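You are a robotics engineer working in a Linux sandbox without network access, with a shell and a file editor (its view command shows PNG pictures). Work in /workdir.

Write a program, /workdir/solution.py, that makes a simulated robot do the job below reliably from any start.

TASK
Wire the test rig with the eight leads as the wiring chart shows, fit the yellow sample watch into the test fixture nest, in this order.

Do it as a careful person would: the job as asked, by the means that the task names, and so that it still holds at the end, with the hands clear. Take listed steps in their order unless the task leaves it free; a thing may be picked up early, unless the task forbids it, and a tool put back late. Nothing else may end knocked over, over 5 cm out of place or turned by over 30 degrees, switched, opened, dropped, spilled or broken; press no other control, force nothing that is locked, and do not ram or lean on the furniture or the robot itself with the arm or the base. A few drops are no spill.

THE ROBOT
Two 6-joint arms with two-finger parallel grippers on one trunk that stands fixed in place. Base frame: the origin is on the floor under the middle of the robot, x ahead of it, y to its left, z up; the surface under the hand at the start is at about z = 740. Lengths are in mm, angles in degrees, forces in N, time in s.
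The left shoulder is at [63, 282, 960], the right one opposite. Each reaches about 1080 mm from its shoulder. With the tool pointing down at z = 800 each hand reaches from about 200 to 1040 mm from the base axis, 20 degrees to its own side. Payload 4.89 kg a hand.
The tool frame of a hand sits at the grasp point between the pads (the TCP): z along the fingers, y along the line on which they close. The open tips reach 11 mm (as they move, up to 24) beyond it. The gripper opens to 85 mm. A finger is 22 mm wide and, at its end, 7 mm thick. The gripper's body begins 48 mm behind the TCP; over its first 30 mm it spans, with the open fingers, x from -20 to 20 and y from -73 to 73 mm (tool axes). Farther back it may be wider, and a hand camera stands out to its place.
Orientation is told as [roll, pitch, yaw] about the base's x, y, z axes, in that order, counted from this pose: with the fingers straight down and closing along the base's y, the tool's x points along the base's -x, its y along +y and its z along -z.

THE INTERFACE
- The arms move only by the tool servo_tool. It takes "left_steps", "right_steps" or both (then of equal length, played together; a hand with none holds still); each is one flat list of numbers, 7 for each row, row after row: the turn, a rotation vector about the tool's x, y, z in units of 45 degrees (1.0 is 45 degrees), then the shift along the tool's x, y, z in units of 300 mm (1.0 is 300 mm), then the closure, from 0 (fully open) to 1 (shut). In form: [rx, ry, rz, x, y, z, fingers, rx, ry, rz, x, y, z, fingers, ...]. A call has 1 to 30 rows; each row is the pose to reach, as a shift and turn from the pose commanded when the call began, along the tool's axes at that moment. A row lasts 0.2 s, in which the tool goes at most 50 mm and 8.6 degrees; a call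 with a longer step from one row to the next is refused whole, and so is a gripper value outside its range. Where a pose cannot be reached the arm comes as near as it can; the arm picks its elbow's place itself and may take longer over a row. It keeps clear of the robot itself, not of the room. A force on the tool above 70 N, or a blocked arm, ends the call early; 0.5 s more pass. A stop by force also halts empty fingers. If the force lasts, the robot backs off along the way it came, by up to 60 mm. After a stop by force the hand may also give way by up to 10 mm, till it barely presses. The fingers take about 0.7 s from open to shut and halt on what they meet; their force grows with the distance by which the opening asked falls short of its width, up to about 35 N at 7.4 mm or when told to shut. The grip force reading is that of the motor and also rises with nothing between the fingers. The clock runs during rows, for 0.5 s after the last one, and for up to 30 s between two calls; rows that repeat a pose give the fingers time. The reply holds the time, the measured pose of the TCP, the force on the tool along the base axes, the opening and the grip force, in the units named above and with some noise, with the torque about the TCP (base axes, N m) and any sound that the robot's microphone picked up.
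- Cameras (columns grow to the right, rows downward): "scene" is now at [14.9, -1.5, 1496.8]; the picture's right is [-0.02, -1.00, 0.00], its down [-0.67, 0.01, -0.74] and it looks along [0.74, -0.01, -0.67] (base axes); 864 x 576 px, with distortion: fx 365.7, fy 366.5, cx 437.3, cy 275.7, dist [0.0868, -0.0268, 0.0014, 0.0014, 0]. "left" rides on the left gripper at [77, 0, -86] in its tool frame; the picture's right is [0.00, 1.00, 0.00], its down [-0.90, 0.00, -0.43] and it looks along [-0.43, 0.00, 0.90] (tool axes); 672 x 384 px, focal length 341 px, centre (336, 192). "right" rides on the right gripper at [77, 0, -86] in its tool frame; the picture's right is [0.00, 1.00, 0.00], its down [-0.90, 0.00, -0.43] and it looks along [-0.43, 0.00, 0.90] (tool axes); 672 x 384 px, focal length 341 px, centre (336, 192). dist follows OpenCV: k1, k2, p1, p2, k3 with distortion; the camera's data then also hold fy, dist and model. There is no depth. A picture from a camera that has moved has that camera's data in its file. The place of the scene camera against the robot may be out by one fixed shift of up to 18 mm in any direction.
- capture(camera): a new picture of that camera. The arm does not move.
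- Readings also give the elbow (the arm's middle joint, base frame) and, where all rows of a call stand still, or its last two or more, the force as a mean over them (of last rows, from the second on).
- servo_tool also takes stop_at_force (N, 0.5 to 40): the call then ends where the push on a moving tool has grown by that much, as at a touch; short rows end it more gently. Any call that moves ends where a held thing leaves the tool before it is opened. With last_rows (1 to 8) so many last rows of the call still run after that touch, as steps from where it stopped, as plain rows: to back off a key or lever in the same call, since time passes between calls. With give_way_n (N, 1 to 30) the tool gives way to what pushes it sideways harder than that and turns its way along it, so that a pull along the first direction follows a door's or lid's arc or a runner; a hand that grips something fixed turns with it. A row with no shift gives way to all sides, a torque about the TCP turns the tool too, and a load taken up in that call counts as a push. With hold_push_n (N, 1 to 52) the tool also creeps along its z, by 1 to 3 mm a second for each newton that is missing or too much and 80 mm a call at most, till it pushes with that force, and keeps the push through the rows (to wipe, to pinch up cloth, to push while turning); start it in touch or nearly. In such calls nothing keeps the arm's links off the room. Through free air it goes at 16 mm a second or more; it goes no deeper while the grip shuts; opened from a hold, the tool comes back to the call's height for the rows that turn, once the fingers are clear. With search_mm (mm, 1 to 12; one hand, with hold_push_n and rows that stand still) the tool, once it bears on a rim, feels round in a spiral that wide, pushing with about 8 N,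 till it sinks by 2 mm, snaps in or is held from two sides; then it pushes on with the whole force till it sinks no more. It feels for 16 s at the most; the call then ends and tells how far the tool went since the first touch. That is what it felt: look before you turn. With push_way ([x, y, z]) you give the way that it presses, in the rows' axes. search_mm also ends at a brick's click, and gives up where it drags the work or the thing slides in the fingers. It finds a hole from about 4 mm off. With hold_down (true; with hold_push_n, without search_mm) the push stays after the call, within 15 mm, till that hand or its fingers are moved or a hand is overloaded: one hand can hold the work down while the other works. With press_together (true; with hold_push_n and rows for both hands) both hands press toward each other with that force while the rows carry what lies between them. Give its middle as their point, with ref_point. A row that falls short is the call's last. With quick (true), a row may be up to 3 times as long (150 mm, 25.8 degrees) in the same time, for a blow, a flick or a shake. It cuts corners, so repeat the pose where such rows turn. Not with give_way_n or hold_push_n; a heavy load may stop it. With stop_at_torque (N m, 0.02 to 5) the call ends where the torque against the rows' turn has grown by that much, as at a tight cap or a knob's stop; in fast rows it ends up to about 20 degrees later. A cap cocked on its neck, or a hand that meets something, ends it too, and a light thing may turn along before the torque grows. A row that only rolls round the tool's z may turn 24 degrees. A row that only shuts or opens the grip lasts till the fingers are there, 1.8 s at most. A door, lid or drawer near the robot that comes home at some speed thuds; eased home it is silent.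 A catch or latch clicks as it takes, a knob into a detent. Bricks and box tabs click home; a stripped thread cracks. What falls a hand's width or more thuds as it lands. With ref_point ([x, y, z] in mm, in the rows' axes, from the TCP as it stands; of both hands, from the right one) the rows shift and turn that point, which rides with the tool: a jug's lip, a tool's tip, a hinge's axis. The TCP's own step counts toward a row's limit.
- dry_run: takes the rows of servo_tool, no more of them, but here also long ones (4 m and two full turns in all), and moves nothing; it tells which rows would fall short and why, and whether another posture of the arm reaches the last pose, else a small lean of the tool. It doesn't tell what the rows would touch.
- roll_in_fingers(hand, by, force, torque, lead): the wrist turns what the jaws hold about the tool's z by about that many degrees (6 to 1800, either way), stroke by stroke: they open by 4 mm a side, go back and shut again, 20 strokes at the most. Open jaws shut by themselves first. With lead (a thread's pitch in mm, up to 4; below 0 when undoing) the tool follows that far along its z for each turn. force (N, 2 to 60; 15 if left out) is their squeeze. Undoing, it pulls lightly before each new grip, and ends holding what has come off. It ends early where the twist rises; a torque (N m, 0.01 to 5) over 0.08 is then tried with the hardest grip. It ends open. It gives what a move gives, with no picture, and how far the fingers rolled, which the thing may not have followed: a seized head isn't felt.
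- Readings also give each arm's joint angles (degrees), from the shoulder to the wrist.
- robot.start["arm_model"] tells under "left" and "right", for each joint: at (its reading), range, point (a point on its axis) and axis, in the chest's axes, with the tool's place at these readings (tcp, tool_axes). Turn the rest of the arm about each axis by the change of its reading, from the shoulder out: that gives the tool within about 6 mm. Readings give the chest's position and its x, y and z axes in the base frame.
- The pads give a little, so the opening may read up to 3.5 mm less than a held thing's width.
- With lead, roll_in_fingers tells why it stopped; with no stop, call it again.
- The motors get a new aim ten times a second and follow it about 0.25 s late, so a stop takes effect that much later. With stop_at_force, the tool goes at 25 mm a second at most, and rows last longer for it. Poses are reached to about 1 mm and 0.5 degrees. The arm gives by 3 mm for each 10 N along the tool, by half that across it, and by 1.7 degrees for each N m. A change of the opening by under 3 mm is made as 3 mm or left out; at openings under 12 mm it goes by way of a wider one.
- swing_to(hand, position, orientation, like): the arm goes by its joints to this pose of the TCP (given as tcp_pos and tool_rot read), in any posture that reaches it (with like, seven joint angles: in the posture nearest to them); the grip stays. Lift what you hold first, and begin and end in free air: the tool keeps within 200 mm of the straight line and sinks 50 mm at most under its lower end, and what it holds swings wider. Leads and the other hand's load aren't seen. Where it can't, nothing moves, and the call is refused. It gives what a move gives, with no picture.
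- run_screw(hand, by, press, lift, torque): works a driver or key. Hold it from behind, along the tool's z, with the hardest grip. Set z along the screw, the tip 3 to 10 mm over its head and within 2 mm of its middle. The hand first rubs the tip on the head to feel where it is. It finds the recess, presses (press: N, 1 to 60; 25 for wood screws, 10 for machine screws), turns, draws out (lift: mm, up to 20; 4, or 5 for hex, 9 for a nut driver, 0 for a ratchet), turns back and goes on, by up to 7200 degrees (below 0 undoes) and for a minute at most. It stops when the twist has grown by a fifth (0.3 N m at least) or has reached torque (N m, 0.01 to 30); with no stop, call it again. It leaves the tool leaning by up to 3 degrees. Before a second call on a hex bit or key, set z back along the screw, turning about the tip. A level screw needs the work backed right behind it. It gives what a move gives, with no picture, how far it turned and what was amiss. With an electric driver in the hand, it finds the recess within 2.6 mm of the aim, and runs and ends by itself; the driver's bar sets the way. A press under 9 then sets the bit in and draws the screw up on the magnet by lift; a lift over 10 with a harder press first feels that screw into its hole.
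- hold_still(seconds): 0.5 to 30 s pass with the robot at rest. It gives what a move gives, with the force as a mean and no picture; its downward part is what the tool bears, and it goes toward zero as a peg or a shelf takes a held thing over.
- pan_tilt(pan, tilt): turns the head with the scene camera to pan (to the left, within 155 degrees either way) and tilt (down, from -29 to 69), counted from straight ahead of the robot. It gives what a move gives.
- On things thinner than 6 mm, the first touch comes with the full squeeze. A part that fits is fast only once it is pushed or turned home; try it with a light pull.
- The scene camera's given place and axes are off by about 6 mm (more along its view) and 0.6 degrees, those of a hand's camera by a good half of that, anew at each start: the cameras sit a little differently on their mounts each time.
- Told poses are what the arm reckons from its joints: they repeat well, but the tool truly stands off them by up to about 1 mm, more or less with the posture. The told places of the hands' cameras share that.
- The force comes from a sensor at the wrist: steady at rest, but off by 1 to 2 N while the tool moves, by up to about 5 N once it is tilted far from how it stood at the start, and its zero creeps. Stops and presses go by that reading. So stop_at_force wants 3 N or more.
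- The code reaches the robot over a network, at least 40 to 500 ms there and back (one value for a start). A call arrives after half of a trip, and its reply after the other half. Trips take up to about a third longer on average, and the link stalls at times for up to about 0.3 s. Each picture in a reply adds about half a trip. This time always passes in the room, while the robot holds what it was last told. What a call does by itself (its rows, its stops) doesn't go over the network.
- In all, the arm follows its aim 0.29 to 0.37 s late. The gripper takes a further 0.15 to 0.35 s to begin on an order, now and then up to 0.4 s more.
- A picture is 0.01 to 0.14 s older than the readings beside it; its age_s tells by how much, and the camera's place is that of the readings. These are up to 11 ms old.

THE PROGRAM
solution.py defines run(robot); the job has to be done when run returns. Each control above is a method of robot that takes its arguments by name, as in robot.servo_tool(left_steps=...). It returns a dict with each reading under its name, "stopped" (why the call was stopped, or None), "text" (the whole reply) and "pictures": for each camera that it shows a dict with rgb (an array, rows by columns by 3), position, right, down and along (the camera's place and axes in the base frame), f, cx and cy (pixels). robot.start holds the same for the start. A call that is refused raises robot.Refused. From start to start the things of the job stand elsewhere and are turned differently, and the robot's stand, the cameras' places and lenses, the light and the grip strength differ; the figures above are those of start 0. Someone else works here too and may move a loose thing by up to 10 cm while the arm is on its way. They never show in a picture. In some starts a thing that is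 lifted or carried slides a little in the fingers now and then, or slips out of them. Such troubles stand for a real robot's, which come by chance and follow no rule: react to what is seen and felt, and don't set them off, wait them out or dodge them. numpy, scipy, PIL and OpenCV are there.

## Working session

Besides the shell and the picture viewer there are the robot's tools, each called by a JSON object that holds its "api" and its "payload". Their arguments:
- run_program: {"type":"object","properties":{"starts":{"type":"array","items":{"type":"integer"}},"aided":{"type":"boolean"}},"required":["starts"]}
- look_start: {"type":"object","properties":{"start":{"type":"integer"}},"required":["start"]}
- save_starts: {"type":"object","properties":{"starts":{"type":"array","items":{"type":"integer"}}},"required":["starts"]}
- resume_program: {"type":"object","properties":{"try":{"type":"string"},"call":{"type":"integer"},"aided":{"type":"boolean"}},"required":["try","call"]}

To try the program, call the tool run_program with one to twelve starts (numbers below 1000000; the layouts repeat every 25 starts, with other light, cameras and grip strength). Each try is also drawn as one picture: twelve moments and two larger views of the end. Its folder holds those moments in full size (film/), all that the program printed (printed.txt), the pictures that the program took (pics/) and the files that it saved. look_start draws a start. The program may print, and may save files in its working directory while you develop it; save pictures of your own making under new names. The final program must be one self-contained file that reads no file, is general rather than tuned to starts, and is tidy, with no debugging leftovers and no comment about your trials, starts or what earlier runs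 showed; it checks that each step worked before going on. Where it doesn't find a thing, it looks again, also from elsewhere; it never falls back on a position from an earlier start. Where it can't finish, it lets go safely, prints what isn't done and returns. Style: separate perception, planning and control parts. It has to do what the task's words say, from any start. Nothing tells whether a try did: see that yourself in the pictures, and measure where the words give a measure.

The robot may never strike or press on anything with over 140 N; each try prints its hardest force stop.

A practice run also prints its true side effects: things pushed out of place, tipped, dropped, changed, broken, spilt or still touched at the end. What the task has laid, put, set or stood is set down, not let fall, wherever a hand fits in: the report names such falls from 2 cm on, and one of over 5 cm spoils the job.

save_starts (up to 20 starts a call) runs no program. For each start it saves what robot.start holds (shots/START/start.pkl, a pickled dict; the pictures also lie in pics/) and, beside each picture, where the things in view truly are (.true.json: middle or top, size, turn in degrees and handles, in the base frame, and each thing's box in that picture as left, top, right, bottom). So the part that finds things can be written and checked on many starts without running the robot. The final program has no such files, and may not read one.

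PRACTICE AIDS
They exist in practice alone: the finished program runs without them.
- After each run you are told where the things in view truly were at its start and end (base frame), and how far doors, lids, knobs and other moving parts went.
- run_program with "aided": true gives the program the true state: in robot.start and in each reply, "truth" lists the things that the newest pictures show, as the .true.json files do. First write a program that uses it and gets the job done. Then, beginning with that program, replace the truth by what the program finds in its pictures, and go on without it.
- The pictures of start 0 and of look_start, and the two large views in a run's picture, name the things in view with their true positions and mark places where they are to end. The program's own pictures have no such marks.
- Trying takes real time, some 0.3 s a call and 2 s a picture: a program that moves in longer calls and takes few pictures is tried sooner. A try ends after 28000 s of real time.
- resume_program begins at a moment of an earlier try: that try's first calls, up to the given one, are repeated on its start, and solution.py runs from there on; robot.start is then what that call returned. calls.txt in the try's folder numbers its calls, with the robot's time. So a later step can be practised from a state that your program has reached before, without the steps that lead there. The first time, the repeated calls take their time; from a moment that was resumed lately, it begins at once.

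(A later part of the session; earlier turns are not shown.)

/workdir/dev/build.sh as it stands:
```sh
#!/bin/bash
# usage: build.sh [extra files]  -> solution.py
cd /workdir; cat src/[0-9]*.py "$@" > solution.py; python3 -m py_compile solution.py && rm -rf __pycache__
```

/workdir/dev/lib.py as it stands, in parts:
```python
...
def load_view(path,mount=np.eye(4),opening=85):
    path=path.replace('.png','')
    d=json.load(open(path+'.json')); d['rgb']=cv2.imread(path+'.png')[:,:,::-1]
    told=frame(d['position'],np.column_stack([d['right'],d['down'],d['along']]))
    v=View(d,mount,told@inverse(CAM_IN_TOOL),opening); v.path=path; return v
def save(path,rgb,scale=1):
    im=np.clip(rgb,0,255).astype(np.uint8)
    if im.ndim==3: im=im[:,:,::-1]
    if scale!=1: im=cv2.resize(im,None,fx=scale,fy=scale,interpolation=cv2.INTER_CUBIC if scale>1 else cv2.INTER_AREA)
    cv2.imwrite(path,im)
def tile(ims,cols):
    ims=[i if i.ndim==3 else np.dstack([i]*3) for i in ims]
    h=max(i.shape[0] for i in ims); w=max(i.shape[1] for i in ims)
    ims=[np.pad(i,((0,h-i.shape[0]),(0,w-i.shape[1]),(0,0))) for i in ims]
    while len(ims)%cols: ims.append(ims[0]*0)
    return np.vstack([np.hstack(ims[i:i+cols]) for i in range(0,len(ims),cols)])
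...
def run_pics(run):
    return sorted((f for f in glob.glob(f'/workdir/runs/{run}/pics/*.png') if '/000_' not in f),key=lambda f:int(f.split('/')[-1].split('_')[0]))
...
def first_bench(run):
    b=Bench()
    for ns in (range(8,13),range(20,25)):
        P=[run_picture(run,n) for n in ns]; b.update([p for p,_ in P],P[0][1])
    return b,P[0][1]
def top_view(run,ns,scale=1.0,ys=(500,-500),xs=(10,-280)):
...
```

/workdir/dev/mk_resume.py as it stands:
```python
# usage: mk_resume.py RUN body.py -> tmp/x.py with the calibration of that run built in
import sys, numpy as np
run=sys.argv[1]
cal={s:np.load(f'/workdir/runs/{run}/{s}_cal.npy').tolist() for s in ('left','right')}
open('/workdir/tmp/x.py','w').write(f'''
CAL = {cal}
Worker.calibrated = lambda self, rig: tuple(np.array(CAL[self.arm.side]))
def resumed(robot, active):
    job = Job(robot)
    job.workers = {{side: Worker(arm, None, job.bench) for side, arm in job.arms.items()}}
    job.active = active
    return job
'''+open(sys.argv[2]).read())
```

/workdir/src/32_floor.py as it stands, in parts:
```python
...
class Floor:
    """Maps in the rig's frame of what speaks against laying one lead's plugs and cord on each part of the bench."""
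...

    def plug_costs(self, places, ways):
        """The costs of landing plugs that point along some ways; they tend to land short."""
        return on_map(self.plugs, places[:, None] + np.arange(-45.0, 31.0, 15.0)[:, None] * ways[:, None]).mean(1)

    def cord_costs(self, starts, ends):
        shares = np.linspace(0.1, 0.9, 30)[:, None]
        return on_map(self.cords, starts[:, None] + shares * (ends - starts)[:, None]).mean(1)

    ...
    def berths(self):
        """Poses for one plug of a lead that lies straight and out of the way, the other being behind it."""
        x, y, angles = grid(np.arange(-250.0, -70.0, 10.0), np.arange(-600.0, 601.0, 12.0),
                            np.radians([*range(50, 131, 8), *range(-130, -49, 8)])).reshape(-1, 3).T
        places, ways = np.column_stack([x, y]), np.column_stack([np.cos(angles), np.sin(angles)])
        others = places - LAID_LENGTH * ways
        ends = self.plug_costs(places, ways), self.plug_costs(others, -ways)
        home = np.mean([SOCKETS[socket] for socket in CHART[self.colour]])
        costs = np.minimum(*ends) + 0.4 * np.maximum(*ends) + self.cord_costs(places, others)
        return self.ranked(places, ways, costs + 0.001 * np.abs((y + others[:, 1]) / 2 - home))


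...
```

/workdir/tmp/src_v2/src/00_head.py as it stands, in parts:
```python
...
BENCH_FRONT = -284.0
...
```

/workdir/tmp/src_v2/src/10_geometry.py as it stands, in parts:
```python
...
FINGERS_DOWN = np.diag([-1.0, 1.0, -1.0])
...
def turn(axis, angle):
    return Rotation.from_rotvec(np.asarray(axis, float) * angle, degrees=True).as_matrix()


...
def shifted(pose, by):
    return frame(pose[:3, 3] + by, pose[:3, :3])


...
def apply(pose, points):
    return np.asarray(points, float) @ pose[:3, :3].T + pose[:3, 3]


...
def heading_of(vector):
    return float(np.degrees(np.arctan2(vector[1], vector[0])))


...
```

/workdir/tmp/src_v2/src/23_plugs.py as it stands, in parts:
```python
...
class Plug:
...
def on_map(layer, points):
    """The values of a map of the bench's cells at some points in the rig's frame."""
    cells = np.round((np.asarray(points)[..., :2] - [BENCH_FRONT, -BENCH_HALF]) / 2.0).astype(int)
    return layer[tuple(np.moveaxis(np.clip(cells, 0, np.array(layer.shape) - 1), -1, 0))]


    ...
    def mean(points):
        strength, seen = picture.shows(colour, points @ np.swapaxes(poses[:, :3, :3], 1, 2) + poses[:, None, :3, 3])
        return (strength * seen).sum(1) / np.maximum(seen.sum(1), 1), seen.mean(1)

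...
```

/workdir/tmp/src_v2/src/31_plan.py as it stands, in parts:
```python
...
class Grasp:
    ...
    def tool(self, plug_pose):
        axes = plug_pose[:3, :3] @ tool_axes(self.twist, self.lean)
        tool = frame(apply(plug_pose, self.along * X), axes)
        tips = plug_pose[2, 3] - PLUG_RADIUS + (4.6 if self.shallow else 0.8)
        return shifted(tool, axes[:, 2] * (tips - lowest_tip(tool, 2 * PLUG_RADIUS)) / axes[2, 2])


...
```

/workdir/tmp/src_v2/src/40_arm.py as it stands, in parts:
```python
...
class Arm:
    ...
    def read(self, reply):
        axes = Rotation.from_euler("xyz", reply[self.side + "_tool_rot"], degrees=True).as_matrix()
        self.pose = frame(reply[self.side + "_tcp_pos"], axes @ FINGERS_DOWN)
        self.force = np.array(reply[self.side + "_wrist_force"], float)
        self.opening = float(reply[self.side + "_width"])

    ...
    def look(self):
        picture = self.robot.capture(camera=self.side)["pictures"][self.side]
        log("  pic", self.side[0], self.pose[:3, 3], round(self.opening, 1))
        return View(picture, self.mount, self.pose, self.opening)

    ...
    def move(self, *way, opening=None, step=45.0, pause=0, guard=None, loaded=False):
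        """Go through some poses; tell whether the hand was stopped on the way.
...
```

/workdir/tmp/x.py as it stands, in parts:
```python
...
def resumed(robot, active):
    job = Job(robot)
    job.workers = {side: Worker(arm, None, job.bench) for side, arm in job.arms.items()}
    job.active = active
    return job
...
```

{"api": "resume_program", "payload": {"try": "036_start5001", "call": 879}}

```text
start 5001: the program ran to its end; ended at 2053 s after 4 calls; force stops 1, the hardest at 70 N; side effects: ts sample is still touched; picture: runs/037_start5001/film.png
truly, at the start (base frame, mm): red lead middle [769.0, 302.0, 743.0]; red plug middle [677.0, 341.0, 747.0], turned -115.0 degrees; red plug middle [658.0, 301.0, 747.0], turned -115.0 degrees; black lead middle [844.0, 143.0, 743.0]; black plug middle [745.0, 169.0, 747.0], turned -79.0 degrees; black plug middle [753.0, 126.0, 747.0], turned -79.0 degrees; yellow lead middle [858.0, 403.0, 743.0]; yellow plug middle [786.0, 368.0, 747.0], turned -89.0 degrees; yellow plug middle [787.0, 324.0, 747.0], turned -89.0 degrees; orange lead middle [833.0, 243.0, 744.0]; orange plug middle [728.0, 265.0, 747.0], turned -72.0 degrees; orange plug middle [741.0, 223.0, 747.0], turned -72.0 degrees; blue lead middle [826.0, -151.0, 743.0]; blue plug middle [716.0, -128.0, 747.0], turned -83.0 degrees; blue plug middle [721.0, -172.0, 747.0], turned -83.0 degrees; white lead middle [844.0, 2.0, 744.0]
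truly, at the end (base frame, mm): red lead middle [787.0, 386.0, 754.0]; red plug middle [886.0, 321.0, 770.0], turned 89.0 degrees; red plug middle [886.0, 472.0, 770.0], turned 90.0 degrees; black lead middle [807.0, 303.0, 758.0]; black plug middle [886.0, 169.0, 770.0], turned 90.0 degrees; black plug middle [886.0, 430.0, 770.0], turned 90.0 degrees; yellow lead middle [811.0, 253.0, 757.0]; yellow plug middle [886.0, 127.0, 770.0], turned 90.0 degrees; yellow plug middle [886.0, 388.0, 770.0], turned 90.0 degrees; orange lead middle [791.0, 271.0, 752.0]; orange plug middle [886.0, 211.0, 770.0], turned 90.0 degrees; orange plug middle [886.0, 279.0, 770.0], turned 90.0 degrees; blue lead middle [793.0, -3.0, 753.0]; blue plug middle [888.0, -109.0, 770.0], turned 90.0 degrees; blue plug middle [888.0, 85.0, 770.0], turned 90.0 degrees; white lead middle [794.0, -65.0, 757.0]
time: 2044.5 | left_tcp_pos: [868.9, 543.8, 785.5] | left_tool_rot: [-0.4, -7.8, -3.9] | left_wrist_force: [-1.1, 0.8, -2.0] | left_wrist_torque: [-0.05, -0.11, -0.04] | left_width: 39.9 | left_grasp_force: 36.8 | left_joint angles: [-19.1, 53.1, 0.0, 67.9, 128.1, 86.6, -22.8] | left_elbow: [382.9, 525.1, 1214.8] | right_tcp_pos: [517.9, -429.0, 998.3] | right_tool_rot: [0.2, -0.2, -0.1] | right_wrist_force: [0.1, 0.7, 0.6] | right_wrist_to
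None [689.9, 543.5, 786.5] [0.8, 1.5, 1.6] [-0.17, -0.22, 0.0] 32.7
```

```bash
cd /workdir; python3 dev/final.py; cmp solution.py tmp/final_v2.py && echo "same as the tried final"; ls runs | tail -3; awk '/capture/{n++; printf "\n[%d] %s:",n,$1; t=$2; next} {printf " %.1f",$2-t; t=$2}' runs/036_start5001/calls.txt | awk 'NF>4'; ls runs/036_start5001/pics | grep png | sed 's/_.*//' | sort -n | awk 'NR>3{printf "%s ",$1}' | cut -c1-1200
```

```text
2202 lines []
same as the tried final
036_start5018
036_start5024
037_start5001
[24] 50: 17.0 7.1 1.5
[26] 56: 1.3 1.1 1.0 2.5 1.5 1.5 17.3 5.5 3.6 22.7 2.5 0.9 1.3 5.0 4.5
[33] 85: 1.2 2.7 0.9 1.3 1.5 17.3 5.6 1.7 21.2 1.7 1.3
[34] 97: 1.8 1.1 1.8 1.9 1.3 1.1 1.2 1.3 4.2 3.5
[41] 120: 1.2 2.9 1.7 1.5 11.2 1.7 1.3
[42] 128: 1.7 1.7 1.9 1.2 1.3 1.3 4.1 3.5
[49] 150: 1.2 1.1 1.1 2.9 0.8 1.3 1.5 17.4 6.6 21.3 1.8 1.2
[50] 163: 1.8 1.8 1.7 1.3 1.1 1.3 4.1 3.7
[57] 184: 1.3 2.8 0.9 1.5 1.5 13.5 1.8 1.3
[58] 193: 1.7 1.9 1.7 1.3 1.0 1.3 4.1 3.3
[65] 215: 1.3 2.7 1.4 1.8 4.7 5.7
[72] 235: 1.3 2.9 0.9 1.2 1.5 18.8 6.6 21.4 1.9 1.2
[73] 246: 1.8 1.9 1.6 1.3 1.2 1.3 4.2 3.3
[80] 267: 1.2 1.1 1.1 2.9 0.9 1.2 1.5 6.5 2.1 1.2
[81] 278: 1.8 1.1 1.1 1.7 1.6 1.3 1.3 1.1 4.1 3.7
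[88] 302: 1.3 1.1 1.0 2.9 0.9 1.5 1.5 17.3 6.6 21.3 1.8 1.3
[89] 315: 1.8 1.0 1.9 1.5 1.4 1.3 1.4 4.2 3.7
[96] 337: 1.2 2.9 0.9 1.5 1.5 11.2 1.8 1.2
[97] 346: 1.8 1.0 1.1 1.9 1.7 1.2 1.3 1.1 4.1 3.3
[104] 370: 1.3 2.2 0.9 1.2 4.6 3.7
[111] 390: 1.3 3.0 0.8 1.3 1.5 19.0 6.1 21.3 1.8 1.2
[112] 401: 2.0 1.9 1.7 1.2 1.1 1.3 4.1 3.7
[119] 422: 1.3 2.9 0.9 1.4 1.5 8.0 1.9 1.3
[120] 431: 1.8 1.1 1.0 1.7 1.7 1.3 1.0 1.3 4.2 3.3
[125] 450: 6.3 7.3 1.7
[127] 456: 1.3 1.2 1.1 2.5 0.9 1.2 4.8 7.1 1.3
[134] 478: 1.3 1.1 1.0 2.5 1.9 1.7 4.6 4.4
[141] 499: 1.2 2.9 0.9 1.4 1.5 3.7 2.3 2.3 2.3 3.1 2.3 1.0 2.6 3.2 0.8 1.3 4.9 5.5
[148] 530: 1.2 1.1 1.0 2.6 0.9 1.1 4.7 6.1
[155] 551: 1.3 1.0 2.7 1.3 1.5 18.4 5.7 1.7 22.5 2.9 0.9 1.2 5.0 4.5
[162] 578: 1.3 1.1 1.1 2.9 0.9 1.3 1.5 17.4 5.3 21.3 1.7 1.3
[163] 591: 1.6 1.3 1.6 1.9 1.3 1.1 1.3 4.1 3.6
[170] 613: 1.3 2.8 0.9 1.3 1.5 9.6 1.7 1.4
[171] 622: 1.7 1.7 1.9 1.2 1.2 1.2 4.1 3.7
[178] 643: 1.3 1.1 1.0 2.9 0.9 1.3 1.5 20.0 4.5 20.8 1.7 1.2
[179] 656: 1.8 1.0 1.7 1.9 1.3 1.3 1.2 4.2 3.2
[186] 678: 1.2 2.9 0.9 1.2 1.5 11.4 1.7 1.3
[187] 687: 1.8 1.1 1.8 1.9 1.3 1.1 1.3 4.1 3.7
[194] 709: 1.3 3.4 3.5
[201] 725: 1.3 1.1 1.1 2.6 1.3 1.5 17.3 3.7 21.2 1.7 1.3
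[202] 737: 1.7 1.6 1.9 1.1 1.1 1.1 1.0 1.1 1.3 3.5 0.9
[203] 749: 1.8 1.6 1.9 1.1 1.1 1.0 1.3 1.1 1.1 1.5 3.5 2.0 0.9 3.1 0.8 1.3 5.1 2.8
[210] 782: 1.4 1.0 1.1 2.5 1.5 1.4 20.8 2.1 21.2 1.7 1.3
[211] 794: 1.6 1.9 1.9 1.3 1.3 1.2 4.2 3.2
[218] 815: 1.3 1.0 1.1 2.9 0.9 1.5 1.4 10.9 1.7 1.2
[219] 826: 1.6 1.1 1.1 1.9 1.8 1.3 1.1 1.1 1.2 4.1 3.7
[236] 871: 3.4 1.1 1.0 1.1 2.5 2.3
[237] 878: 1.5 2.7 1.1 0.9 1.3 4.2 2.1
[250] 912: 2.3 1.1 1.1 2.3 2.2
[251] 918: 1.5 6.0 3.1 1.8 3.3
[252] 924: 2.3 2.3 0.9 0.9 1.3 2.1 1.7
004 006 008 011 013 016 018 021 023 025 028 030 034 036 039 041 043 046 048 051 053 055 058 060 066 068 090 092 095 097 099 103 105 120 132 134 136 139 141 144 146 155 165 167 169 171 173 177 179 194 203 205 208 210 212 214 216 226 236 238 240 242 244 248 250 257 259 261 263 266 269 271 283 293 295 297 299 301 304 306 317 329 331 333 335 337 340 342 357 367 369 371 373 375 377 380 389 400 402 405 407 409 412 414 421 423 425 427 429 433 435 447 456 458 460 462 464 466 468 478 489 491 493 495 497 501 503 514 516 518 520 522 524 526 535 537 539 542 544 546 548 567 569 571 574 576 578 580 589 591 593 595 597 599 601 617 619 621 623 625 627 629 643 653 655 657 660 662 664 666 675 684 686 688 690 692 694 696 710 720 722 724 726 728 731 733 742 752 754 756 758 760 762 764 768 770 772 774 776 778 780 793 805 825 827 829 831 833 836 839 851 861 863 865 867 869 871 873 884 896 898 900 902 904 906 908 910 912 914 918 920 922 924 926 928 930 937 945 947 949 951 953 955 958 960 962 964 966 969 971 977 984 992 994 
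```

```bash
cd /workdir; cat src/31_plan.py
```

```text
# ---------------------------------------------------------------------------
# Planning: room for the hand
# ---------------------------------------------------------------------------

@lru_cache(maxsize=None)
def hand_points(opening):
    shares = np.linspace(0.0, 1.0, 6)[:, None]
    return np.concatenate([start + shares * (end - start)
                           for piece in hand_pieces(opening) for start, end in itertools.combinations(piece, 2)])


class Room:
    """Tells where one arm's hand may be: within reach and clear of the solid things."""

    def __init__(self, reach, rig, bench):
        self.reach, self.rig = reach, rig
        self.floor = -SOCKET_HEIGHT
        blocks = [((0.0, right, self.floor), (BOX_DEPTH, left, top)) for right, left, top in BOXES]
        blocks.append(((CHART_STAND, -BENCH_HALF, self.floor), (400.0, BENCH_HALF, 400.0)))
        self.fixed = np.array(blocks)
        self.bench = bench

    def blocks(self, ignore):
        blocks = [socket_place(socket) + [(-38.0 - gap, -7.0, -7.0), (0.0, 7.0, 7.0)]
                  for socket, gap in self.bench.gaps.items() if socket != ignore]
        if self.bench.watch is not None and ignore != "watch":
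            top = apply(inverse(self.rig), self.bench.watch[:3, 3])
            blocks.append(top + [(-30.0, -30.0, -30.0), (30.0, 30.0, 0.0)])
        return np.array([*self.fixed, *blocks])

    def fits(self, pose, opening, margin=3.0, ignore=None):
        points = apply(inverse(self.rig) @ pose, hand_points(round(opening)))[:, None]
        blocks = self.blocks(ignore)
        return not np.any(np.all((points > blocks[:, 0] - margin) & (points < blocks[:, 1] + margin), -1))

    def allows(self, pose, opening, margin=3.0, ignore=None):
        return self.reach.allows(pose) and self.fits(pose, opening, margin, ignore)

    def bench_height(self, place):
        return apply(self.rig, [*apply(inverse(self.rig), place)[:2], self.floor])[2]

    def viewpoints(self, target, headings, leans, distance, off_axis):
        """Poses from which the camera sees a target at that distance and angle from the fingers' direction."""
        spot = CAMERA_PLACE + distance * (turn(Y, -off_axis) @ Z)
        for lean, heading in itertools.product(leans, headings):
            axes = tool_axes(heading, lean)
            pose = frame(target - axes @ spot, axes)
            if self.allows(pose, LOOK_OPENING, 10.0) and self.reach.allows(shifted(pose, 60.0 * Z)):
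                yield pose


def lowest_tip(tool, opening):
    corners = grid([-FINGER_HALF, FINGER_HALF], [-opening / 2, opening / 2], [tip_reach(opening)]).reshape(-1, 3)
    return apply(tool, corners)[:, 2].min()


# ---------------------------------------------------------------------------
# Planning: grasps of a plug
# ---------------------------------------------------------------------------

@dataclass
class Grasp:
    """How the fingers stand to a plug; with a twist near zero the camera is on the cord's side."""
    twist: float
    lean: float
    along: float
    opening: float = 24.0
    shallow: bool = False
    direct: bool = True
    cost: float = 0.0

    def tool(self, plug_pose):
        axes = plug_pose[:3, :3] @ tool_axes(self.twist, self.lean)
        tool = frame(apply(plug_pose, self.along * X), axes)
        tips = plug_pose[2, 3] - PLUG_RADIUS + (4.6 if self.shallow else 0.8)
        return shifted(tool, axes[:, 2] * (tips - lowest_tip(tool, 2 * PLUG_RADIUS)) / axes[2, 2])


def grip_of(tool, plug_pose):
    """A plug's pose in the tool frame once the pads have centred it."""
    local = inverse(tool) @ plug_pose
    along, across = unit(local[:3, 0] * [1, 0, 1]), Y * np.sign(local[1, 1])
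    return frame(local[:3, 3] * [1, 0, 1], np.column_stack([along, across, np.cross(along, across)]))


def at_socket(rig, socket, grip, gap, aside=0.0, up=0.0, rock=0.0):
    """The tool's pose that holds a plug before a socket, a gap short of home and rocked about the socket's mouth."""
    mouth = frame(socket_place(socket) + [0.0, aside, up], turn(Y, rock))
    return rig @ mouth @ frame((-PLUG_HALF - gap) * X) @ inverse(grip)


def before_socket(rig, socket, grip):
    return at_socket(rig, socket, grip, 50.0, up=30.0)


def clutter_costs(clutter, along):
    """The ways to stand the fingers beside a plug, as opening, shallowness and cost."""
    if clutter is None:
        return [(24.0, False, 0.0)]
    crossed = any(abs(crossing - along) < FINGER_HALF + 2.0 for crossing in clutter.crossings)
    ways = []
    for opening in (24.0, 21.0, 18.0, 30.0):
        half = opening / 2
        blocked = clutter.area(clutter.bodies, along, PLUG_RADIUS, half + 4.0) > 3
        grazing = clutter.area(clutter.bodies, along, PLUG_RADIUS, half + 9.0) > 3
        underfoot = clutter.area(clutter.cords, along, half - 0.5, half + 8.5) > 5
        between_pads = clutter.area(clutter.cords, along, PLUG_RADIUS, half) > 5
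        cost = 30.0 * blocked + 12.0 * crossed + 2.0 * grazing + underfoot + between_pads + 0.01 * (opening - 24.0) ** 2
        ways.append((opening, between_pads, cost))
    return ways


def plan_grasp(room, plug, socket, clutter=None):
    """The best grasp of a plug: one that can take it into the socket, or else one that can move it; or None."""
    grasps, failed = [], room.bench.setbacks_at(plug)
    for along in (-3.0, -6.0, -9.0, -12.0, 0.0, 4.0, 9.0, 13.0, -17.0):
        opening, shallow, cost = min(clutter_costs(clutter, along), key=lambda way: way[2])
        cost += 0.09 * abs(along + 3.0) + 6.0 * sum(tried is not None and abs(tried - along) < 7.0 for tried in failed)
        if socket is not None and -12.0 <= along <= 0.0:
            grasps += [Grasp(twist, lean, along, opening, shallow, True,
                             cost + 0.05 * abs(lean - 10.0) + 0.04 * abs(twist))
                       for twist in (0.0, 4.0, -4.0, 8.0, -8.0) for lean in (4.0, 7.0, 10.0, 15.0, 22.0)]
        grasps += [Grasp(side + twist, lean, along, opening, shallow, False,
                         5.0 * (socket is not None) + cost + 0.03 * abs(lean) + 0.04 * abs(twist))
                   for side in (0.0, 180.0) for twist in (0.0, 8.0, -8.0) for lean in (0.0, 12.0, -12.0, 25.0, -25.0)]
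    for grasp in sorted(grasps, key=lambda grasp: grasp.cost):
        tool = grasp.tool(plug.pose)
        if not (room.reach.allows(tool) and room.reach.allows(shifted(tool, LIFT * Z))):
            continue
        if grasp.direct:
            grip = grip_of(tool, plug.pose)
            if not (room.reach.allows(at_socket(room.rig, socket, grip, -10.0))
                    and room.fits(at_socket(room.rig, socket, grip, 0.0), 2 * PLUG_RADIUS, 2.0)):
                continue
        if room.fits(tool, grasp.opening) and room.fits(shifted(tool, 25.0 * Z), grasp.opening):
            return grasp
    return None


def plan_level(room, socket, grip, slide, pitch):
    """The grip to reckon with for a plug that has slid and pitched; None if it is better taken anew.

    Some of the pitch may stay where the hand has no room to take it all out.
    """
    if abs(pitch) > 9.5:
        return None
    for rest in (0.0, 2.0, 4.0):
        correction = np.sign(pitch) * max(abs(pitch) - rest, 0.0) * (abs(pitch) > 1.6)
        level = grip @ frame(slide * X, turn(Y, -correction))
        if (room.reach.allows(at_socket(room.rig, socket, level, -9.0), 1.5)
                and room.fits(at_socket(room.rig, socket, level, 0.0), 2 * PLUG_RADIUS, -2.0)):
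            return level
    return None
```

```bash
cd /workdir; cat > tmp/body.py <<'E'
def run(robot):
    print(robot.start["stopped"])
    print(" | ".join(l for l in robot.start["text"].splitlines() if not l.startswith("left"))[:900])
    robot.capture(camera="scene"); robot.capture(camera="right")
E
python3 dev/mk_resume.py 036_start5001 tmp/body.py && ./dev/build.sh tmp/x.py; python3 - <<'E'
exec(open('/workdir/dev/lib.py').read())
R=run_pics('036_start5001')
for n in (193,194,195,196,200,201):
    v=load_view(R[n-1]); print(n,v.tool[:3,3],Rotation.from_matrix(v.tool[:3,:3]@FINGERS_DOWN.T).as_euler('xyz',degrees=True))
E
```

```text
193 [ 712.9 -501.8  822.6] [  0.3  -0.  -42.8]
194 [ 674.3 -465.4  805.6] [ -0.2 -10.1 -42.8]
195 [ 712.4 -435.1  933.9] [ 0.3 -0.2 -0. ]
196 [ 712.7 -305.2  934.2] [-0.1  0.2 -0.1]
200 [ 711.7 -502.5  822.6] [  0.1   0.1 -42.9]
201 [ 667.3 -459.8  805.6] [ -0.1 -10.2 -43.1]
```

{"api": "resume_program", "payload": {"try": "036_start5001", "call": 711}}

```text
start 5001: the program ran to its end; ended at 1695 s after 2 calls; force stops 1, the hardest at 70 N; side effects: none; picture: runs/038_start5001/film.png
truly, at the start (base frame, mm): red lead middle [769.0, 302.0, 743.0]; red plug middle [677.0, 341.0, 747.0], turned -115.0 degrees; red plug middle [658.0, 301.0, 747.0], turned -115.0 degrees; black lead middle [844.0, 143.0, 743.0]; black plug middle [745.0, 169.0, 747.0], turned -79.0 degrees; black plug middle [753.0, 126.0, 747.0], turned -79.0 degrees; yellow lead middle [858.0, 403.0, 743.0]; yellow plug middle [786.0, 368.0, 747.0], turned -89.0 degrees; yellow plug middle [787.0, 324.0, 747.0], turned -89.0 degrees; orange lead middle [833.0, 243.0, 744.0]; orange plug middle [728.0, 265.0, 747.0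], turned -72.0 degrees; orange plug middle [741.0, 223.0, 747.0], turned -72.0 degrees; blue lead middle [826.0, -151.0, 743.0]; blue plug middle [716.0, -128.0, 747.0], turned -83.0 degrees; blue plug middle [721.0, -172.0, 747.0], turned -83.0 degrees; white lead middle [844.0, 2.0, 744.0]
truly, at the end (base frame, mm): red lead middle [787.0, 386.0, 754.0]; red plug middle [886.0, 321.0, 770.0], turned 89.0 degrees; red plug middle [886.0, 472.0, 770.0], turned 90.0 degrees; black lead middle [807.0, 303.0, 758.0]; black plug middle [886.0, 169.0, 770.0], turned 90.0 degrees; black plug middle [886.0, 430.0, 770.0], turned 90.0 degrees; yellow lead middle [811.0, 253.0, 757.0]; yellow plug middle [886.0, 127.0, 770.0], turned 90.0 degrees; yellow plug middle [886.0, 388.0, 770.0], turned 90.0 degrees; orange lead middle [791.0, 271.0, 752.0]; orange plug middle [886.0, 211.0, 770.0], turned 90.0 degrees; orange plug middle [886.0, 279.0, 770.0], turned 90.0 degrees; blue lead middle [793.0, -3.0, 753.0]; blue plug middle [888.0, -109.0, 770.0], turned 90.0 degrees; blue plug middle [888.0, 85.0, 770.0], turned 90.0 degrees; white lead middle [598.0, -379.0, 674.0]
None
time: 1694.9 | right_tcp_pos: [669.6, -461.3, 875.1] | right_tool_rot: [-0.2, -10.1, -42.7] | right_wrist_force: [-0.1, 1.2, -0.3] | right_wrist_torque: [-0.18, -0.04, 0.0] | right_width: 32.3 | right_grasp_force: 0.0 | right_joint angles: [-14.6, 22.9, 0.0, 107.3, 139.1, 94.9, 27.8] | right_elbow: [222.0, -455.0, 1351.1] | right joints allow a turn about the tool's z of: [140.0, -200.0] | chest position: [0.1, -0.1, 960.0] | chest axes: [[1.0, 0.0, 0.0], [0.0, 1.0, 0.0], [0.0, 0.0, 1.0]] | head pan, tilt: [1.7, 42.4] | stops so far: 1, the hardest at 70 N
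```

```bash
cd /workdir; python3 dev/final.py; cmp solution.py tmp/final_v2.py && echo "final restored"
```

```text
2202 lines []
final restored
```

```bash
cd /workdir; cat > tmp/t.py <<'E'
exec(open('/workdir/dev/lib.py').read())
_rp=run_picture
run_picture=lambda run,n,opening=None:_rp(run,n,85)
r='036_start5001'
ims=[top_view(r,ns,0.9,(200,-700),(10,-330)) for ns in (range(8,13),range(27,32),range(43,48),range(105,110),range(156,161),range(188,193))]
save('/workdir/tmp/m.png',tile(ims,2))
E
python3 tmp/t.py; python3 dev/mk_resume.py 036_start5001 tmp/body.py && ./dev/build.sh tmp/x.py
```

```text
(no output)
```

View /workdir/tmp/m.png

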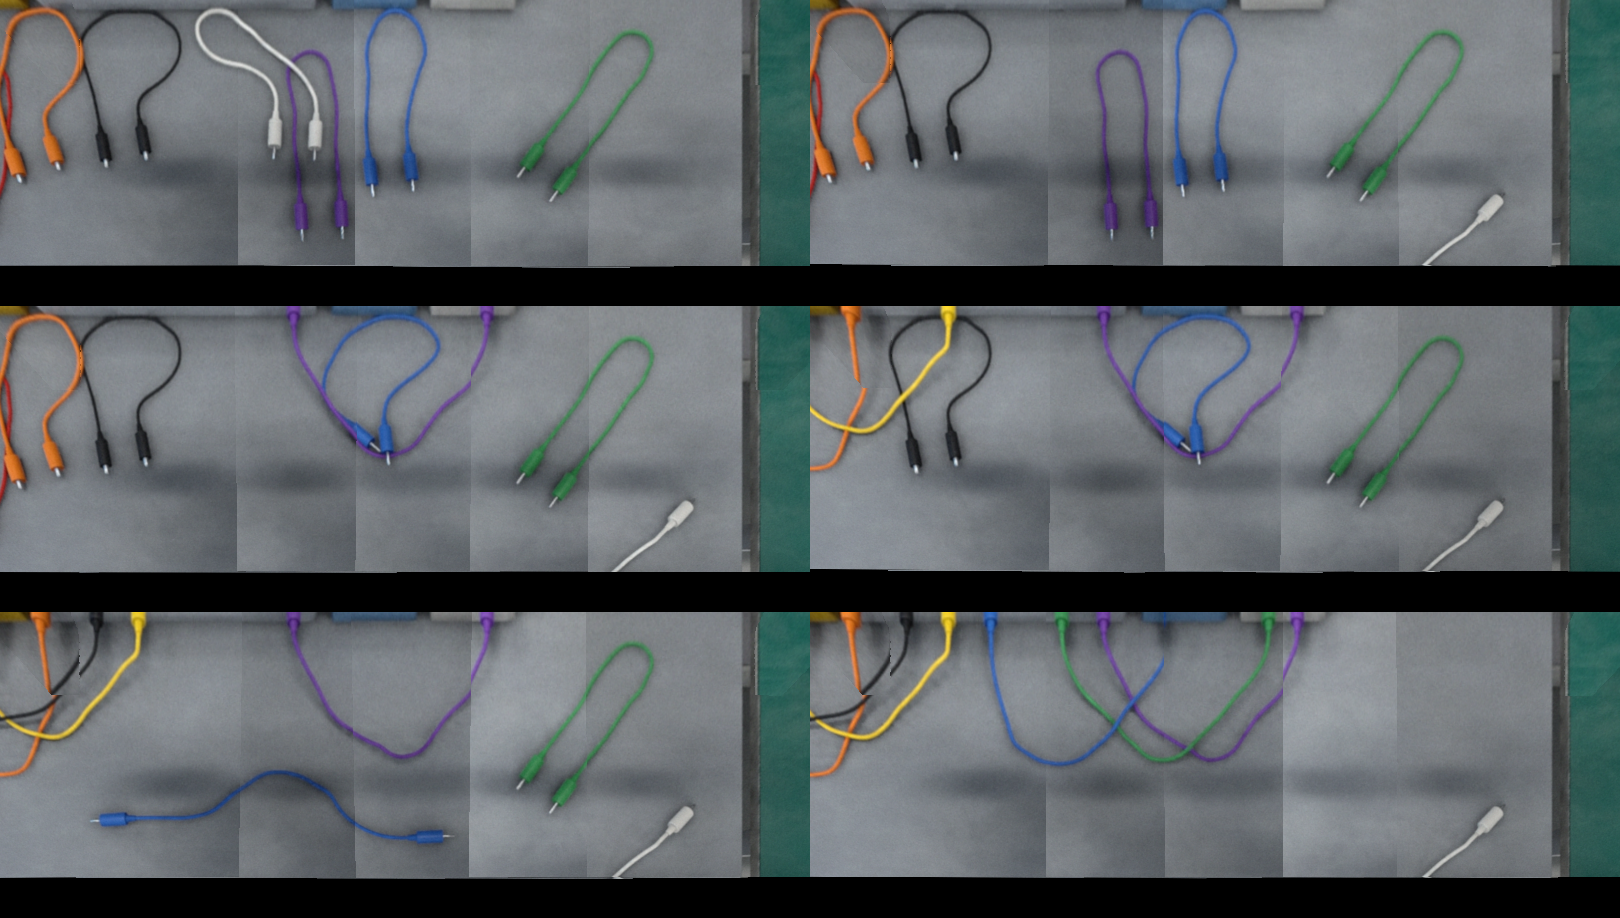

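{"api": "resume_program", "payload": {"try": "036_start5001", "call": 505}}

```text
start 5001: the program ran to its end; ended at 1206 s after 2 calls; force stops 1, the hardest at 70 N; side effects: ts blue lead a is still touched; ts purple lead is still touched; picture: runs/039_start5001/film.png
truly, at the start (base frame, mm): red lead middle [769.0, 302.0, 743.0]; red plug middle [677.0, 341.0, 747.0], turned -115.0 degrees; red plug middle [658.0, 301.0, 747.0], turned -115.0 degrees; black lead middle [844.0, 143.0, 743.0]; black plug middle [745.0, 169.0, 747.0], turned -79.0 degrees; black plug middle [753.0, 126.0, 747.0], turned -79.0 degrees; yellow lead middle [858.0, 403.0, 743.0]; yellow plug middle [786.0, 368.0, 747.0], turned -89.0 degrees; yellow plug middle [787.0, 324.0, 747.0], turned -89.0 degrees; orange lead middle [833.0, 243.0, 744.0]; orange plug middle [728.0, 265.0, 747.0], turned -72.0 degrees; orange plug middle [741.0, 223.0, 747.0], turned -72.0 degrees; blue lead middle [826.0, -151.0, 743.0]; blue plug middle [716.0, -128.0, 747.0], turned -83.0 degrees; blue plug middle [721.0, -172.0, 747.0], turned -83.0 degrees; white lead middle [844.0, 2.0, 744.0]
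truly, at the end (base frame, mm): red lead middle [787.0, 386.0, 754.0]; red plug middle [886.0, 321.0, 770.0], turned 89.0 degrees; red plug middle [886.0, 472.0, 770.0], turned 90.0 degrees; black lead middle [807.0, 303.0, 758.0]; black plug middle [886.0, 169.0, 770.0], turned 90.0 degrees; black plug middle [886.0, 430.0, 770.0], turned 90.0 degrees; yellow lead middle [811.0, 253.0, 757.0]; yellow plug middle [886.0, 127.0, 770.0], turned 90.0 degrees; yellow plug middle [886.0, 388.0, 770.0], turned 90.0 degrees; orange lead middle [791.0, 271.0, 752.0]; orange plug middle [886.0, 211.0, 770.0], turned 90.0 degrees; orange plug middle [886.0, 279.0, 770.0], turned 90.0 degrees; blue lead middle [828.0, -111.0, 762.0]; blue plug middle [737.0, -161.0, 807.0], turned -34.0 degrees; blue plug middle [753.0, -181.0, 747.0], turned -60.0 degrees; white lead middle [598.0, -379.0, 674.0]
stopped in row 3 (right hand): the force on the tool changed by as much as was asked; the commanded pose now lies on the row's line, as far along as the tool got
time: 1205.6 | right_tcp_pos: [746.7, -147.6, 828.1] | right_tool_rot: [-0.1, -9.8, -125.1] | right_wrist_force: [3.4, 2.4, -1.6] | right_wrist_torque: [0.05, -0.05, 0.03] | right_width: 13.9 | right_grasp_force: 38.8 | right_joint angles: [13.3, 46.9, 0.0, 69.0, 108.4, 96.4, 138.8] | right_elbow: [360.0, -342.0, 1250.1] | right joints allow a turn about the tool's z of: [30.0, -310.0] | chest position: [-0.1, -0.1, 960.0] | chest axes: [[1.0, 0.0, 0.0002], [0.0, 1.0, 0.0], [-0.0002, 0.0, 1.0]] | head pan, tilt: [1.7, 42.4] | stops so far: 1, the hardest at 70 N | stopped in row 3 (right hand): the force on the tool changed by as much as was asked; the commanded pose now lies on the row's line, as far along as the tool got
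```

```bash
cd /workdir; python3 dev/final.py; cmp solution.py tmp/final_v2.py && echo "final restored"
```

```text
2202 lines []
final restored
```

```bash
cd /workdir; grep -n -A8 -E "^def (on_map|bench_cells)" src/*.py; cat > tmp/t.py <<'E'
exec(open('/workdir/dev/lib.py').read())
_rp=run_picture
run_picture=lambda run,n,opening=None:_rp(run,n,85)
b,rig=first_bench('036_start5001')
F=Floor(rig,b,'white',True)
for i,(pose,c) in zip(range(12),F.berths()): print(pose[:3,3],round(heading_of(pose[:3,0])),round(c,2))
print(F.plug_costs(np.array([[-430.,-300.]]),np.array([[1.,0]])))
E
python3 tmp/t.py; grep -h " berth" runs/0[23]*/log.txt | awk '{$1="";print}' | python3 -c "
import sys,re,numpy as np
o=[]
for l in sys.stdin:
    x,y,z,h=[float(v) for v in re.findall(r'-?\d+\.?\d*',l)]
    o.append((round(x-340*np.cos(np.radians(h))),round(x),round(y),int(h)))
print(len(o),sorted(o)[:14])"
```

```text
src/23_plugs.py:48:def bench_cells(rig, height):
src/23_plugs.py-49-    """A grid of 2 mm cells over the bench in front of the rig, at a height above it."""
src/23_plugs.py-50-    cells = grid(np.arange(BENCH_FRONT, -6.0, 2.0), np.arange(-BENCH_HALF, BENCH_HALF, 2.0), [height - SOCKET_HEIGHT])
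src/23_plugs.py-51-    return apply(rig, cells[:, :, 0])
src/23_plugs.py-52-
src/23_plugs.py-53-
src/23_plugs.py:54:def on_map(layer, points):
src/23_plugs.py-55-    """The values of a map of the bench's cells at some points in the rig's frame."""
src/23_plugs.py-56-    cells = np.round((np.asarray(points)[..., :2] - [BENCH_FRONT, -BENCH_HALF]) / 2.0).astype(int)
src/23_plugs.py-57-    return layer[tuple(np.moveaxis(np.clip(cells, 0, np.array(layer.shape) - 1), -1, 0))]
src/23_plugs.py-58-
src/23_plugs.py-59-
src/23_plugs.py-60-def plug_likeness(picture, colour, poses):
src/23_plugs.py-61-    """How well each pose explains the colour: a filled body, free flanks and a cord at the rear only."""
src/23_plugs.py-62-    def mean(points):
[ 688.8 -466.5  745.7] -82 1.72
[ 688.8 -454.5  745.7] -82 2.14
[ 649.2 -130.5  746.1] 98 2.32
[ 688.8 -442.5  745.7] -82 2.62
[ 698.8 -466.6  745.7] -82 2.64
[ 669.2 -130.5  746.1] 90 2.82
[729.9 529.4 746.9] 82 2.85
[679.5 157.5 746.5] -98 2.87
[729.9 517.4 746.9] 82 2.94
[679.5 169.5 746.5] -98 2.95
[729.9 493.4 746.9] 82 2.98
[679.5 193.5 746.5] -98 2.98
[1000.]
53 [(642, 689, -163, -82), (642, 689, -151, -82), (642, 690, -111, -82), (642, 690, -109, -82), (642, 690, 167, 82), (646, 739, -554, -74), (666, 759, -567, -74), (666, 759, -566, -74), (676, 770, 45, 74), (677, 771, 44, 74), (679, 679, -557, -90), (679, 679, -506, -90), (679, 679, -469, -90), (680, 680, -557, -90)]
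```

```bash
cd /workdir; cat > tmp/t.py <<'E'
import glob,re,numpy as np
np.set_printoptions(suppress=True,precision=0,linewidth=200)
T=[];B=[]
for f in sorted(glob.glob('/workdir/runs/*/log.txt')):
    if int(f.split('/')[-2][:3])<18: continue
    aim=None
    for l in open(f):
        t=l.split(None,1)[1].strip()
        if t.startswith('PLUG'): col=t.split()[1][:3]; aim=None
        elif t.startswith(('tail to','berth')):
            v=[float(x) for x in re.findall(r'-?\d+\.?\d*',t)]
            aim=(T,np.array(v[:2])) if t[0]=='t' else (B,np.array(v[:2])-340*np.array([np.cos(np.radians(v[3])),np.sin(np.radians(v[3]))]))
        elif t.startswith('TROUBLE'): aim=None
        elif t.startswith('survey') and aim:
            P=np.array([[float(a),float(b)] for a,b in re.findall(col+r'\((-?\d+),(-?\d+)',t)]).reshape(-1,2)
            d=np.linalg.norm(P-aim[1],axis=1)
            if not len(d) or d.min()>170: print('unseen',f.split('/')[-2],col,'berth' if aim[0] is B else 'tail',aim[1])
            else: aim[0].append([aim[1][0],*(P[d.argmin()]-aim[1])])
            aim=None
for n,A in (('tails',np.array(T)),('berths',np.array(B))):
    print(n,len(A),'dx pct 0,1,5,25,50,75,95,100',np.percentile(A[:,1],[0,1,5,25,50,75,95,100]),'aim x pct',np.percentile(A[:,0],[0,1,5,10,25,50]),'lowest landings',np.sort(A[:,0]+A[:,1])[:8])
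E
python3 tmp/t.py; python3 dev/mk_resume.py 036_start5001 tmp/body.py && ./dev/build.sh tmp/x.py
```

```text
unseen 018_start51 whi berth [ 643. -130.]
unseen 035_start4021 bla berth [642. 228.]
tails 463 dx pct 0,1,5,25,50,75,95,100 [-23. -15. -11.   0.   4.  10.  23.  33.] aim x pct [660. 661. 683. 688. 693. 699.] lowest landings [642. 647. 648. 650. 651. 651. 665. 666.]
berths 65 dx pct 0,1,5,25,50,75,95,100 [-29. -28. -24. -11.   2.   9.  15.  30.] aim x pct [642. 642. 643. 666. 680. 682.] lowest landings [642. 643. 648. 651. 656. 657. 658. 658.]
```

{"api": "resume_program", "payload": {"try": "036_start5001", "call": 218}}

```text
start 5001: the program ran to its end; ended at 543 s after 2 calls; force stops 0; side effects: ts yellow lead b is still touched; ts orange lead is still touched; picture: runs/040_start5001/film.png
truly, at the start (base frame, mm): red lead middle [769.0, 302.0, 743.0]; red plug middle [677.0, 341.0, 747.0], turned -115.0 degrees; red plug middle [658.0, 301.0, 747.0], turned -115.0 degrees; black lead middle [844.0, 143.0, 743.0]; black plug middle [745.0, 169.0, 747.0], turned -79.0 degrees; black plug middle [753.0, 126.0, 747.0], turned -79.0 degrees; yellow lead middle [858.0, 403.0, 743.0]; yellow plug middle [786.0, 368.0, 747.0], turned -89.0 degrees; yellow plug middle [787.0, 324.0, 747.0], turned -89.0 degrees; orange lead middle [833.0, 243.0, 744.0]; orange plug middle [728.0, 265.0, 747.0], turned -72.0 degrees; orange plug middle [741.0, 223.0, 747.0], turned -72.0 degrees; blue lead middle [826.0, -151.0, 743.0]; blue plug middle [716.0, -128.0, 747.0], turned -83.0 degrees; blue plug middle [721.0, -172.0, 747.0], turned -83.0 degrees; white lead middle [844.0, 2.0, 744.0]
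truly, at the end (base frame, mm): red lead middle [768.0, 304.0, 743.0]; red plug middle [674.0, 341.0, 747.0], turned -112.0 degrees; red plug middle [658.0, 301.0, 747.0], turned -115.0 degrees; black lead middle [844.0, 143.0, 743.0]; black plug middle [745.0, 169.0, 747.0], turned -79.0 degrees; black plug middle [753.0, 126.0, 747.0], turned -79.0 degrees; yellow lead middle [854.0, 401.0, 744.0]; yellow plug middle [786.0, 367.0, 747.0], turned -93.0 degrees; yellow plug middle [771.0, 328.0, 748.0], turned -89.0 degrees; orange lead middle [789.0, 265.0, 758.0]; orange plug middle [886.0, 211.0, 770.0], turned 90.0 degrees; orange plug middle [886.0, 279.0, 770.0], turned 90.0 degrees; blue lead middle [847.0, -136.0, 743.0]; blue plug middle [763.0, -119.0, 747.0], turned -41.0 degrees; blue plug middle [757.0, -145.0, 747.0], turned -83.0 degrees; white lead middle [598.0, -379.0, 674.0]
None
time: 542.3 | right_tcp_pos: [519.9, -428.9, 999.6] | right_tool_rot: [-0.1, -0.1, 0.0] | right_wrist_force: [-0.5, 0.3, -0.4] | right_mean force: [-0.13, 0.28, -0.08] | right_wrist_torque: [-0.06, -0.06, 0.01] | right_width: 85.1 | right_grasp_force: 0.0 | right_joint angles: [-18.0, -3.4, 0.0, 114.8, 111.5, 90.1, -18.0] | right_elbow: [38.1, -405.9, 1384.1] | chest position: [-0.2, -0.2, 960.0] | chest axes: [[1.0, 0.0, 0.0003], [0.0, 1.0, 0.0002], [-0.0003, -0.0002, 1.0]] | head pan, tilt: [1.7, 42.4]
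```

```bash
cd /workdir; python3 dev/final.py; cmp solution.py tmp/final_v2.py && echo "final restored"
```

```text
2202 lines []
final restored
```

```bash
cd /workdir; python3 - <<'E'
p='src/32_floor.py'; s=open(p).read()
old=s[s.index('    def plug_costs'):s.index('    def cord_costs')]
new='''    def plug_costs(self, places, ways):
        """The costs of landing plugs that point along some ways; they tend to land short, and may stray aside."""
        spots = places[:, None] + np.arange(-45.0, 31.0, 15.0)[:, None] * ways[:, None]
        return on_map(self.plugs, spots).mean(1) + 1000.0 * (places[:, 0] < BENCH_FRONT + 42.0)

'''
s=s.replace(old,new).replace('np.arange(-250.0, -70.0, 10.0)','np.arange(-240.0, -70.0, 10.0)').replace('[*range(50, 131, 8), *range(-130, -49, 8)]','[*range(50, 131, 4), *range(-130, -49, 4)]')
open(p,'w').write(s)
E
cat > tmp/t.py <<'E'
exec(open('/workdir/dev/lib.py').read())
_rp=run_picture
run_picture=lambda run,n,opening=None:_rp(run,n,85)
b,rig=first_bench('036_start5001')
t=time.time(); F=Floor(rig,b,'white',True)
L=list(F.berths()); print(len(L),time.time()-t)
for pose,c in L[:5]: print(pose[:3,3],round(heading_of(pose[:3,0])),apply(pose,-340*X),round(c,2))
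E
python3 tmp/t.py; python3 dev/mk_resume.py 036_start5001 tmp/body.py && ./dev/build.sh tmp/x.py
```

```text
2744 0.24774956703186035
[ 659.2 -130.5  746.1] 94 [ 682.5 -469.7  745.7] 2.15
[750.  541.4 746.9] 78 [678.9 208.9 746.5] 2.81
[ 669.2 -130.5  746.1] 90 [ 668.8 -470.5  745.7] 2.82
[729.9 529.4 746.9] 82 [682.2 192.8 746.5] 2.85
[679.5 157.5 746.5] -98 [727.2 494.1 746.9] 2.87
```

{"api": "resume_program", "payload": {"try": "036_start5001", "call": 504}}

```text
start 5001: the program ran to its end; ended at 1203 s after 2 calls; force stops 0; side effects: ts blue lead a is still touched; ts purple lead is still touched; picture: runs/041_start5001/film.png
truly, at the start (base frame, mm): red lead middle [769.0, 302.0, 743.0]; red plug middle [677.0, 341.0, 747.0], turned -115.0 degrees; red plug middle [658.0, 301.0, 747.0], turned -115.0 degrees; black lead middle [844.0, 143.0, 743.0]; black plug middle [745.0, 169.0, 747.0], turned -79.0 degrees; black plug middle [753.0, 126.0, 747.0], turned -79.0 degrees; yellow lead middle [858.0, 403.0, 743.0]; yellow plug middle [786.0, 368.0, 747.0], turned -89.0 degrees; yellow plug middle [787.0, 324.0, 747.0], turned -89.0 degrees; orange lead middle [833.0, 243.0, 744.0]; orange plug middle [728.0, 265.0, 747.0], turned -72.0 degrees; orange plug middle [741.0, 223.0, 747.0], turned -72.0 degrees; blue lead middle [826.0, -151.0, 743.0]; blue plug middle [716.0, -128.0, 747.0], turned -83.0 degrees; blue plug middle [721.0, -172.0, 747.0], turned -83.0 degrees; white lead middle [844.0, 2.0, 744.0]
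truly, at the end (base frame, mm): red lead middle [788.0, 385.0, 754.0]; red plug middle [886.0, 321.0, 770.0], turned 90.0 degrees; red plug middle [886.0, 472.0, 770.0], turned 90.0 degrees; black lead middle [799.0, 277.0, 752.0]; black plug middle [886.0, 169.0, 769.0], turned 90.0 degrees; black plug middle [875.0, 419.0, 747.0], turned 151.0 degrees; yellow lead middle [811.0, 253.0, 757.0]; yellow plug middle [886.0, 127.0, 770.0], turned 90.0 degrees; yellow plug middle [886.0, 388.0, 770.0], turned 90.0 degrees; orange lead middle [791.0, 271.0, 752.0]; orange plug middle [886.0, 211.0, 770.0], turned 90.0 degrees; orange plug middle [886.0, 279.0, 770.0], turned 90.0 degrees; blue lead middle [847.0, -138.0, 748.0]; blue plug middle [765.0, -121.0, 767.0], turned -35.0 degrees; blue plug middle [757.0, -150.0, 765.0], turned -90.0 degrees; white lead middle [598.0, -379.0, 674.0]
None
time: 1202.3 | right_tcp_pos: [773.2, -110.2, 787.8] | right_tool_rot: [-0.4, -10.1, -125.2] | right_wrist_force: [-0.1, -0.6, -0.5] | right_wrist_torque: [0.04, 0.01, -0.01] | right_width: 13.5 | right_grasp_force: 38.8 | right_joint angles: [15.5, 55.1, 0.0, 59.5, 106.5, 96.1, 141.2] | right_elbow: [394.0, -320.0, 1203.1] | right joints allow a turn about the tool's z of: [30.0, -310.0] | chest position: [0.1, -0.1, 960.0] | chest axes: [[1.0, 0.0, 0.0], [0.0, 1.0, 0.0], [0.0, 0.0, 1.0]] | head pan, tilt: [1.7, 42.4]
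```

```bash
cd /workdir; cp tmp/final_v2.py solution.py; echo restored
```

```text
restored
```

```bash
cd /workdir; cat > tmp/body2.py <<'E'
def run(robot):
    job = resumed(robot, "right")
    w = job.workers["right"]; a = w.arm; a.asked = 0.0
    orig = robot.servo_tool
    class R:
        Refused = robot.Refused
        capture = staticmethod(robot.capture)
        @staticmethod
        def servo_tool(**k):
            r = orig(**k); print((r["stopped"] or "")[:70], r["right_tcp_pos"], r["right_wrist_force"], [l for l in r["text"].splitlines() if "stops so" in l or "heard" in l]); return r
    a.robot = R
    a.look()
    ahead = turn(Z, -125.0) @ X
    a.move(shifted(a.aim, 40 * ahead + 25 * Z), shifted(a.aim, 100 * ahead + 130 * Z), guard=7.0, step=PACE)
    a.look()
PACE = 45.0
E
python3 dev/mk_resume.py 036_start5001 tmp/body2.py && ./dev/build.sh tmp/x.py
```

```text
(no output)
```

{"api": "resume_program", "payload": {"try": "036_start5001", "call": 504}}

```text
start 5001: the program ran to its end; ended at 1206 s after 3 calls; force stops 0; side effects: ts blue lead a is still touched; ts purple lead is still touched; picture: runs/042_start5001/film.png
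truly, at the start (base frame, mm): red lead middle [769.0, 302.0, 743.0]; red plug middle [677.0, 341.0, 747.0], turned -115.0 degrees; red plug middle [658.0, 301.0, 747.0], turned -115.0 degrees; black lead middle [844.0, 143.0, 743.0]; black plug middle [745.0, 169.0, 747.0], turned -79.0 degrees; black plug middle [753.0, 126.0, 747.0], turned -79.0 degrees; yellow lead middle [858.0, 403.0, 743.0]; yellow plug middle [786.0, 368.0, 747.0], turned -89.0 degrees; yellow plug middle [787.0, 324.0, 747.0], turned -89.0 degrees; orange lead middle [833.0, 243.0, 744.0]; orange plug middle [728.0, 265.0, 747.0], turned -72.0 degrees; orange plug middle [741.0, 223.0, 747.0], turned -72.0 degrees; blue lead middle [826.0, -151.0, 743.0]; blue plug middle [716.0, -128.0, 747.0], turned -83.0 degrees; blue plug middle [721.0, -172.0, 747.0], turned -83.0 degrees; white lead middle [844.0, 2.0, 744.0]
truly, at the end (base frame, mm): red lead middle [788.0, 385.0, 754.0]; red plug middle [886.0, 321.0, 770.0], turned 90.0 degrees; red plug middle [886.0, 472.0, 770.0], turned 90.0 degrees; black lead middle [799.0, 277.0, 752.0]; black plug middle [886.0, 169.0, 769.0], turned 90.0 degrees; black plug middle [875.0, 419.0, 747.0], turned 151.0 degrees; yellow lead middle [811.0, 253.0, 757.0]; yellow plug middle [886.0, 127.0, 770.0], turned 90.0 degrees; yellow plug middle [886.0, 388.0, 770.0], turned 90.0 degrees; orange lead middle [791.0, 271.0, 752.0]; orange plug middle [886.0, 211.0, 770.0], turned 90.0 degrees; orange plug middle [886.0, 279.0, 770.0], turned 90.0 degrees; blue lead middle [835.0, -133.0, 761.0]; blue plug middle [740.0, -158.0, 804.0], turned -35.0 degrees; blue plug middle [762.0, -175.0, 792.0], turned -74.0 degrees; white lead middle [598.0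, -379.0, 674.0]
stopped in row 3 (right hand): the force on the tool changed by as muc [747.8, -147.3, 825.3] [3.5, 2.0, -1.7] []
```

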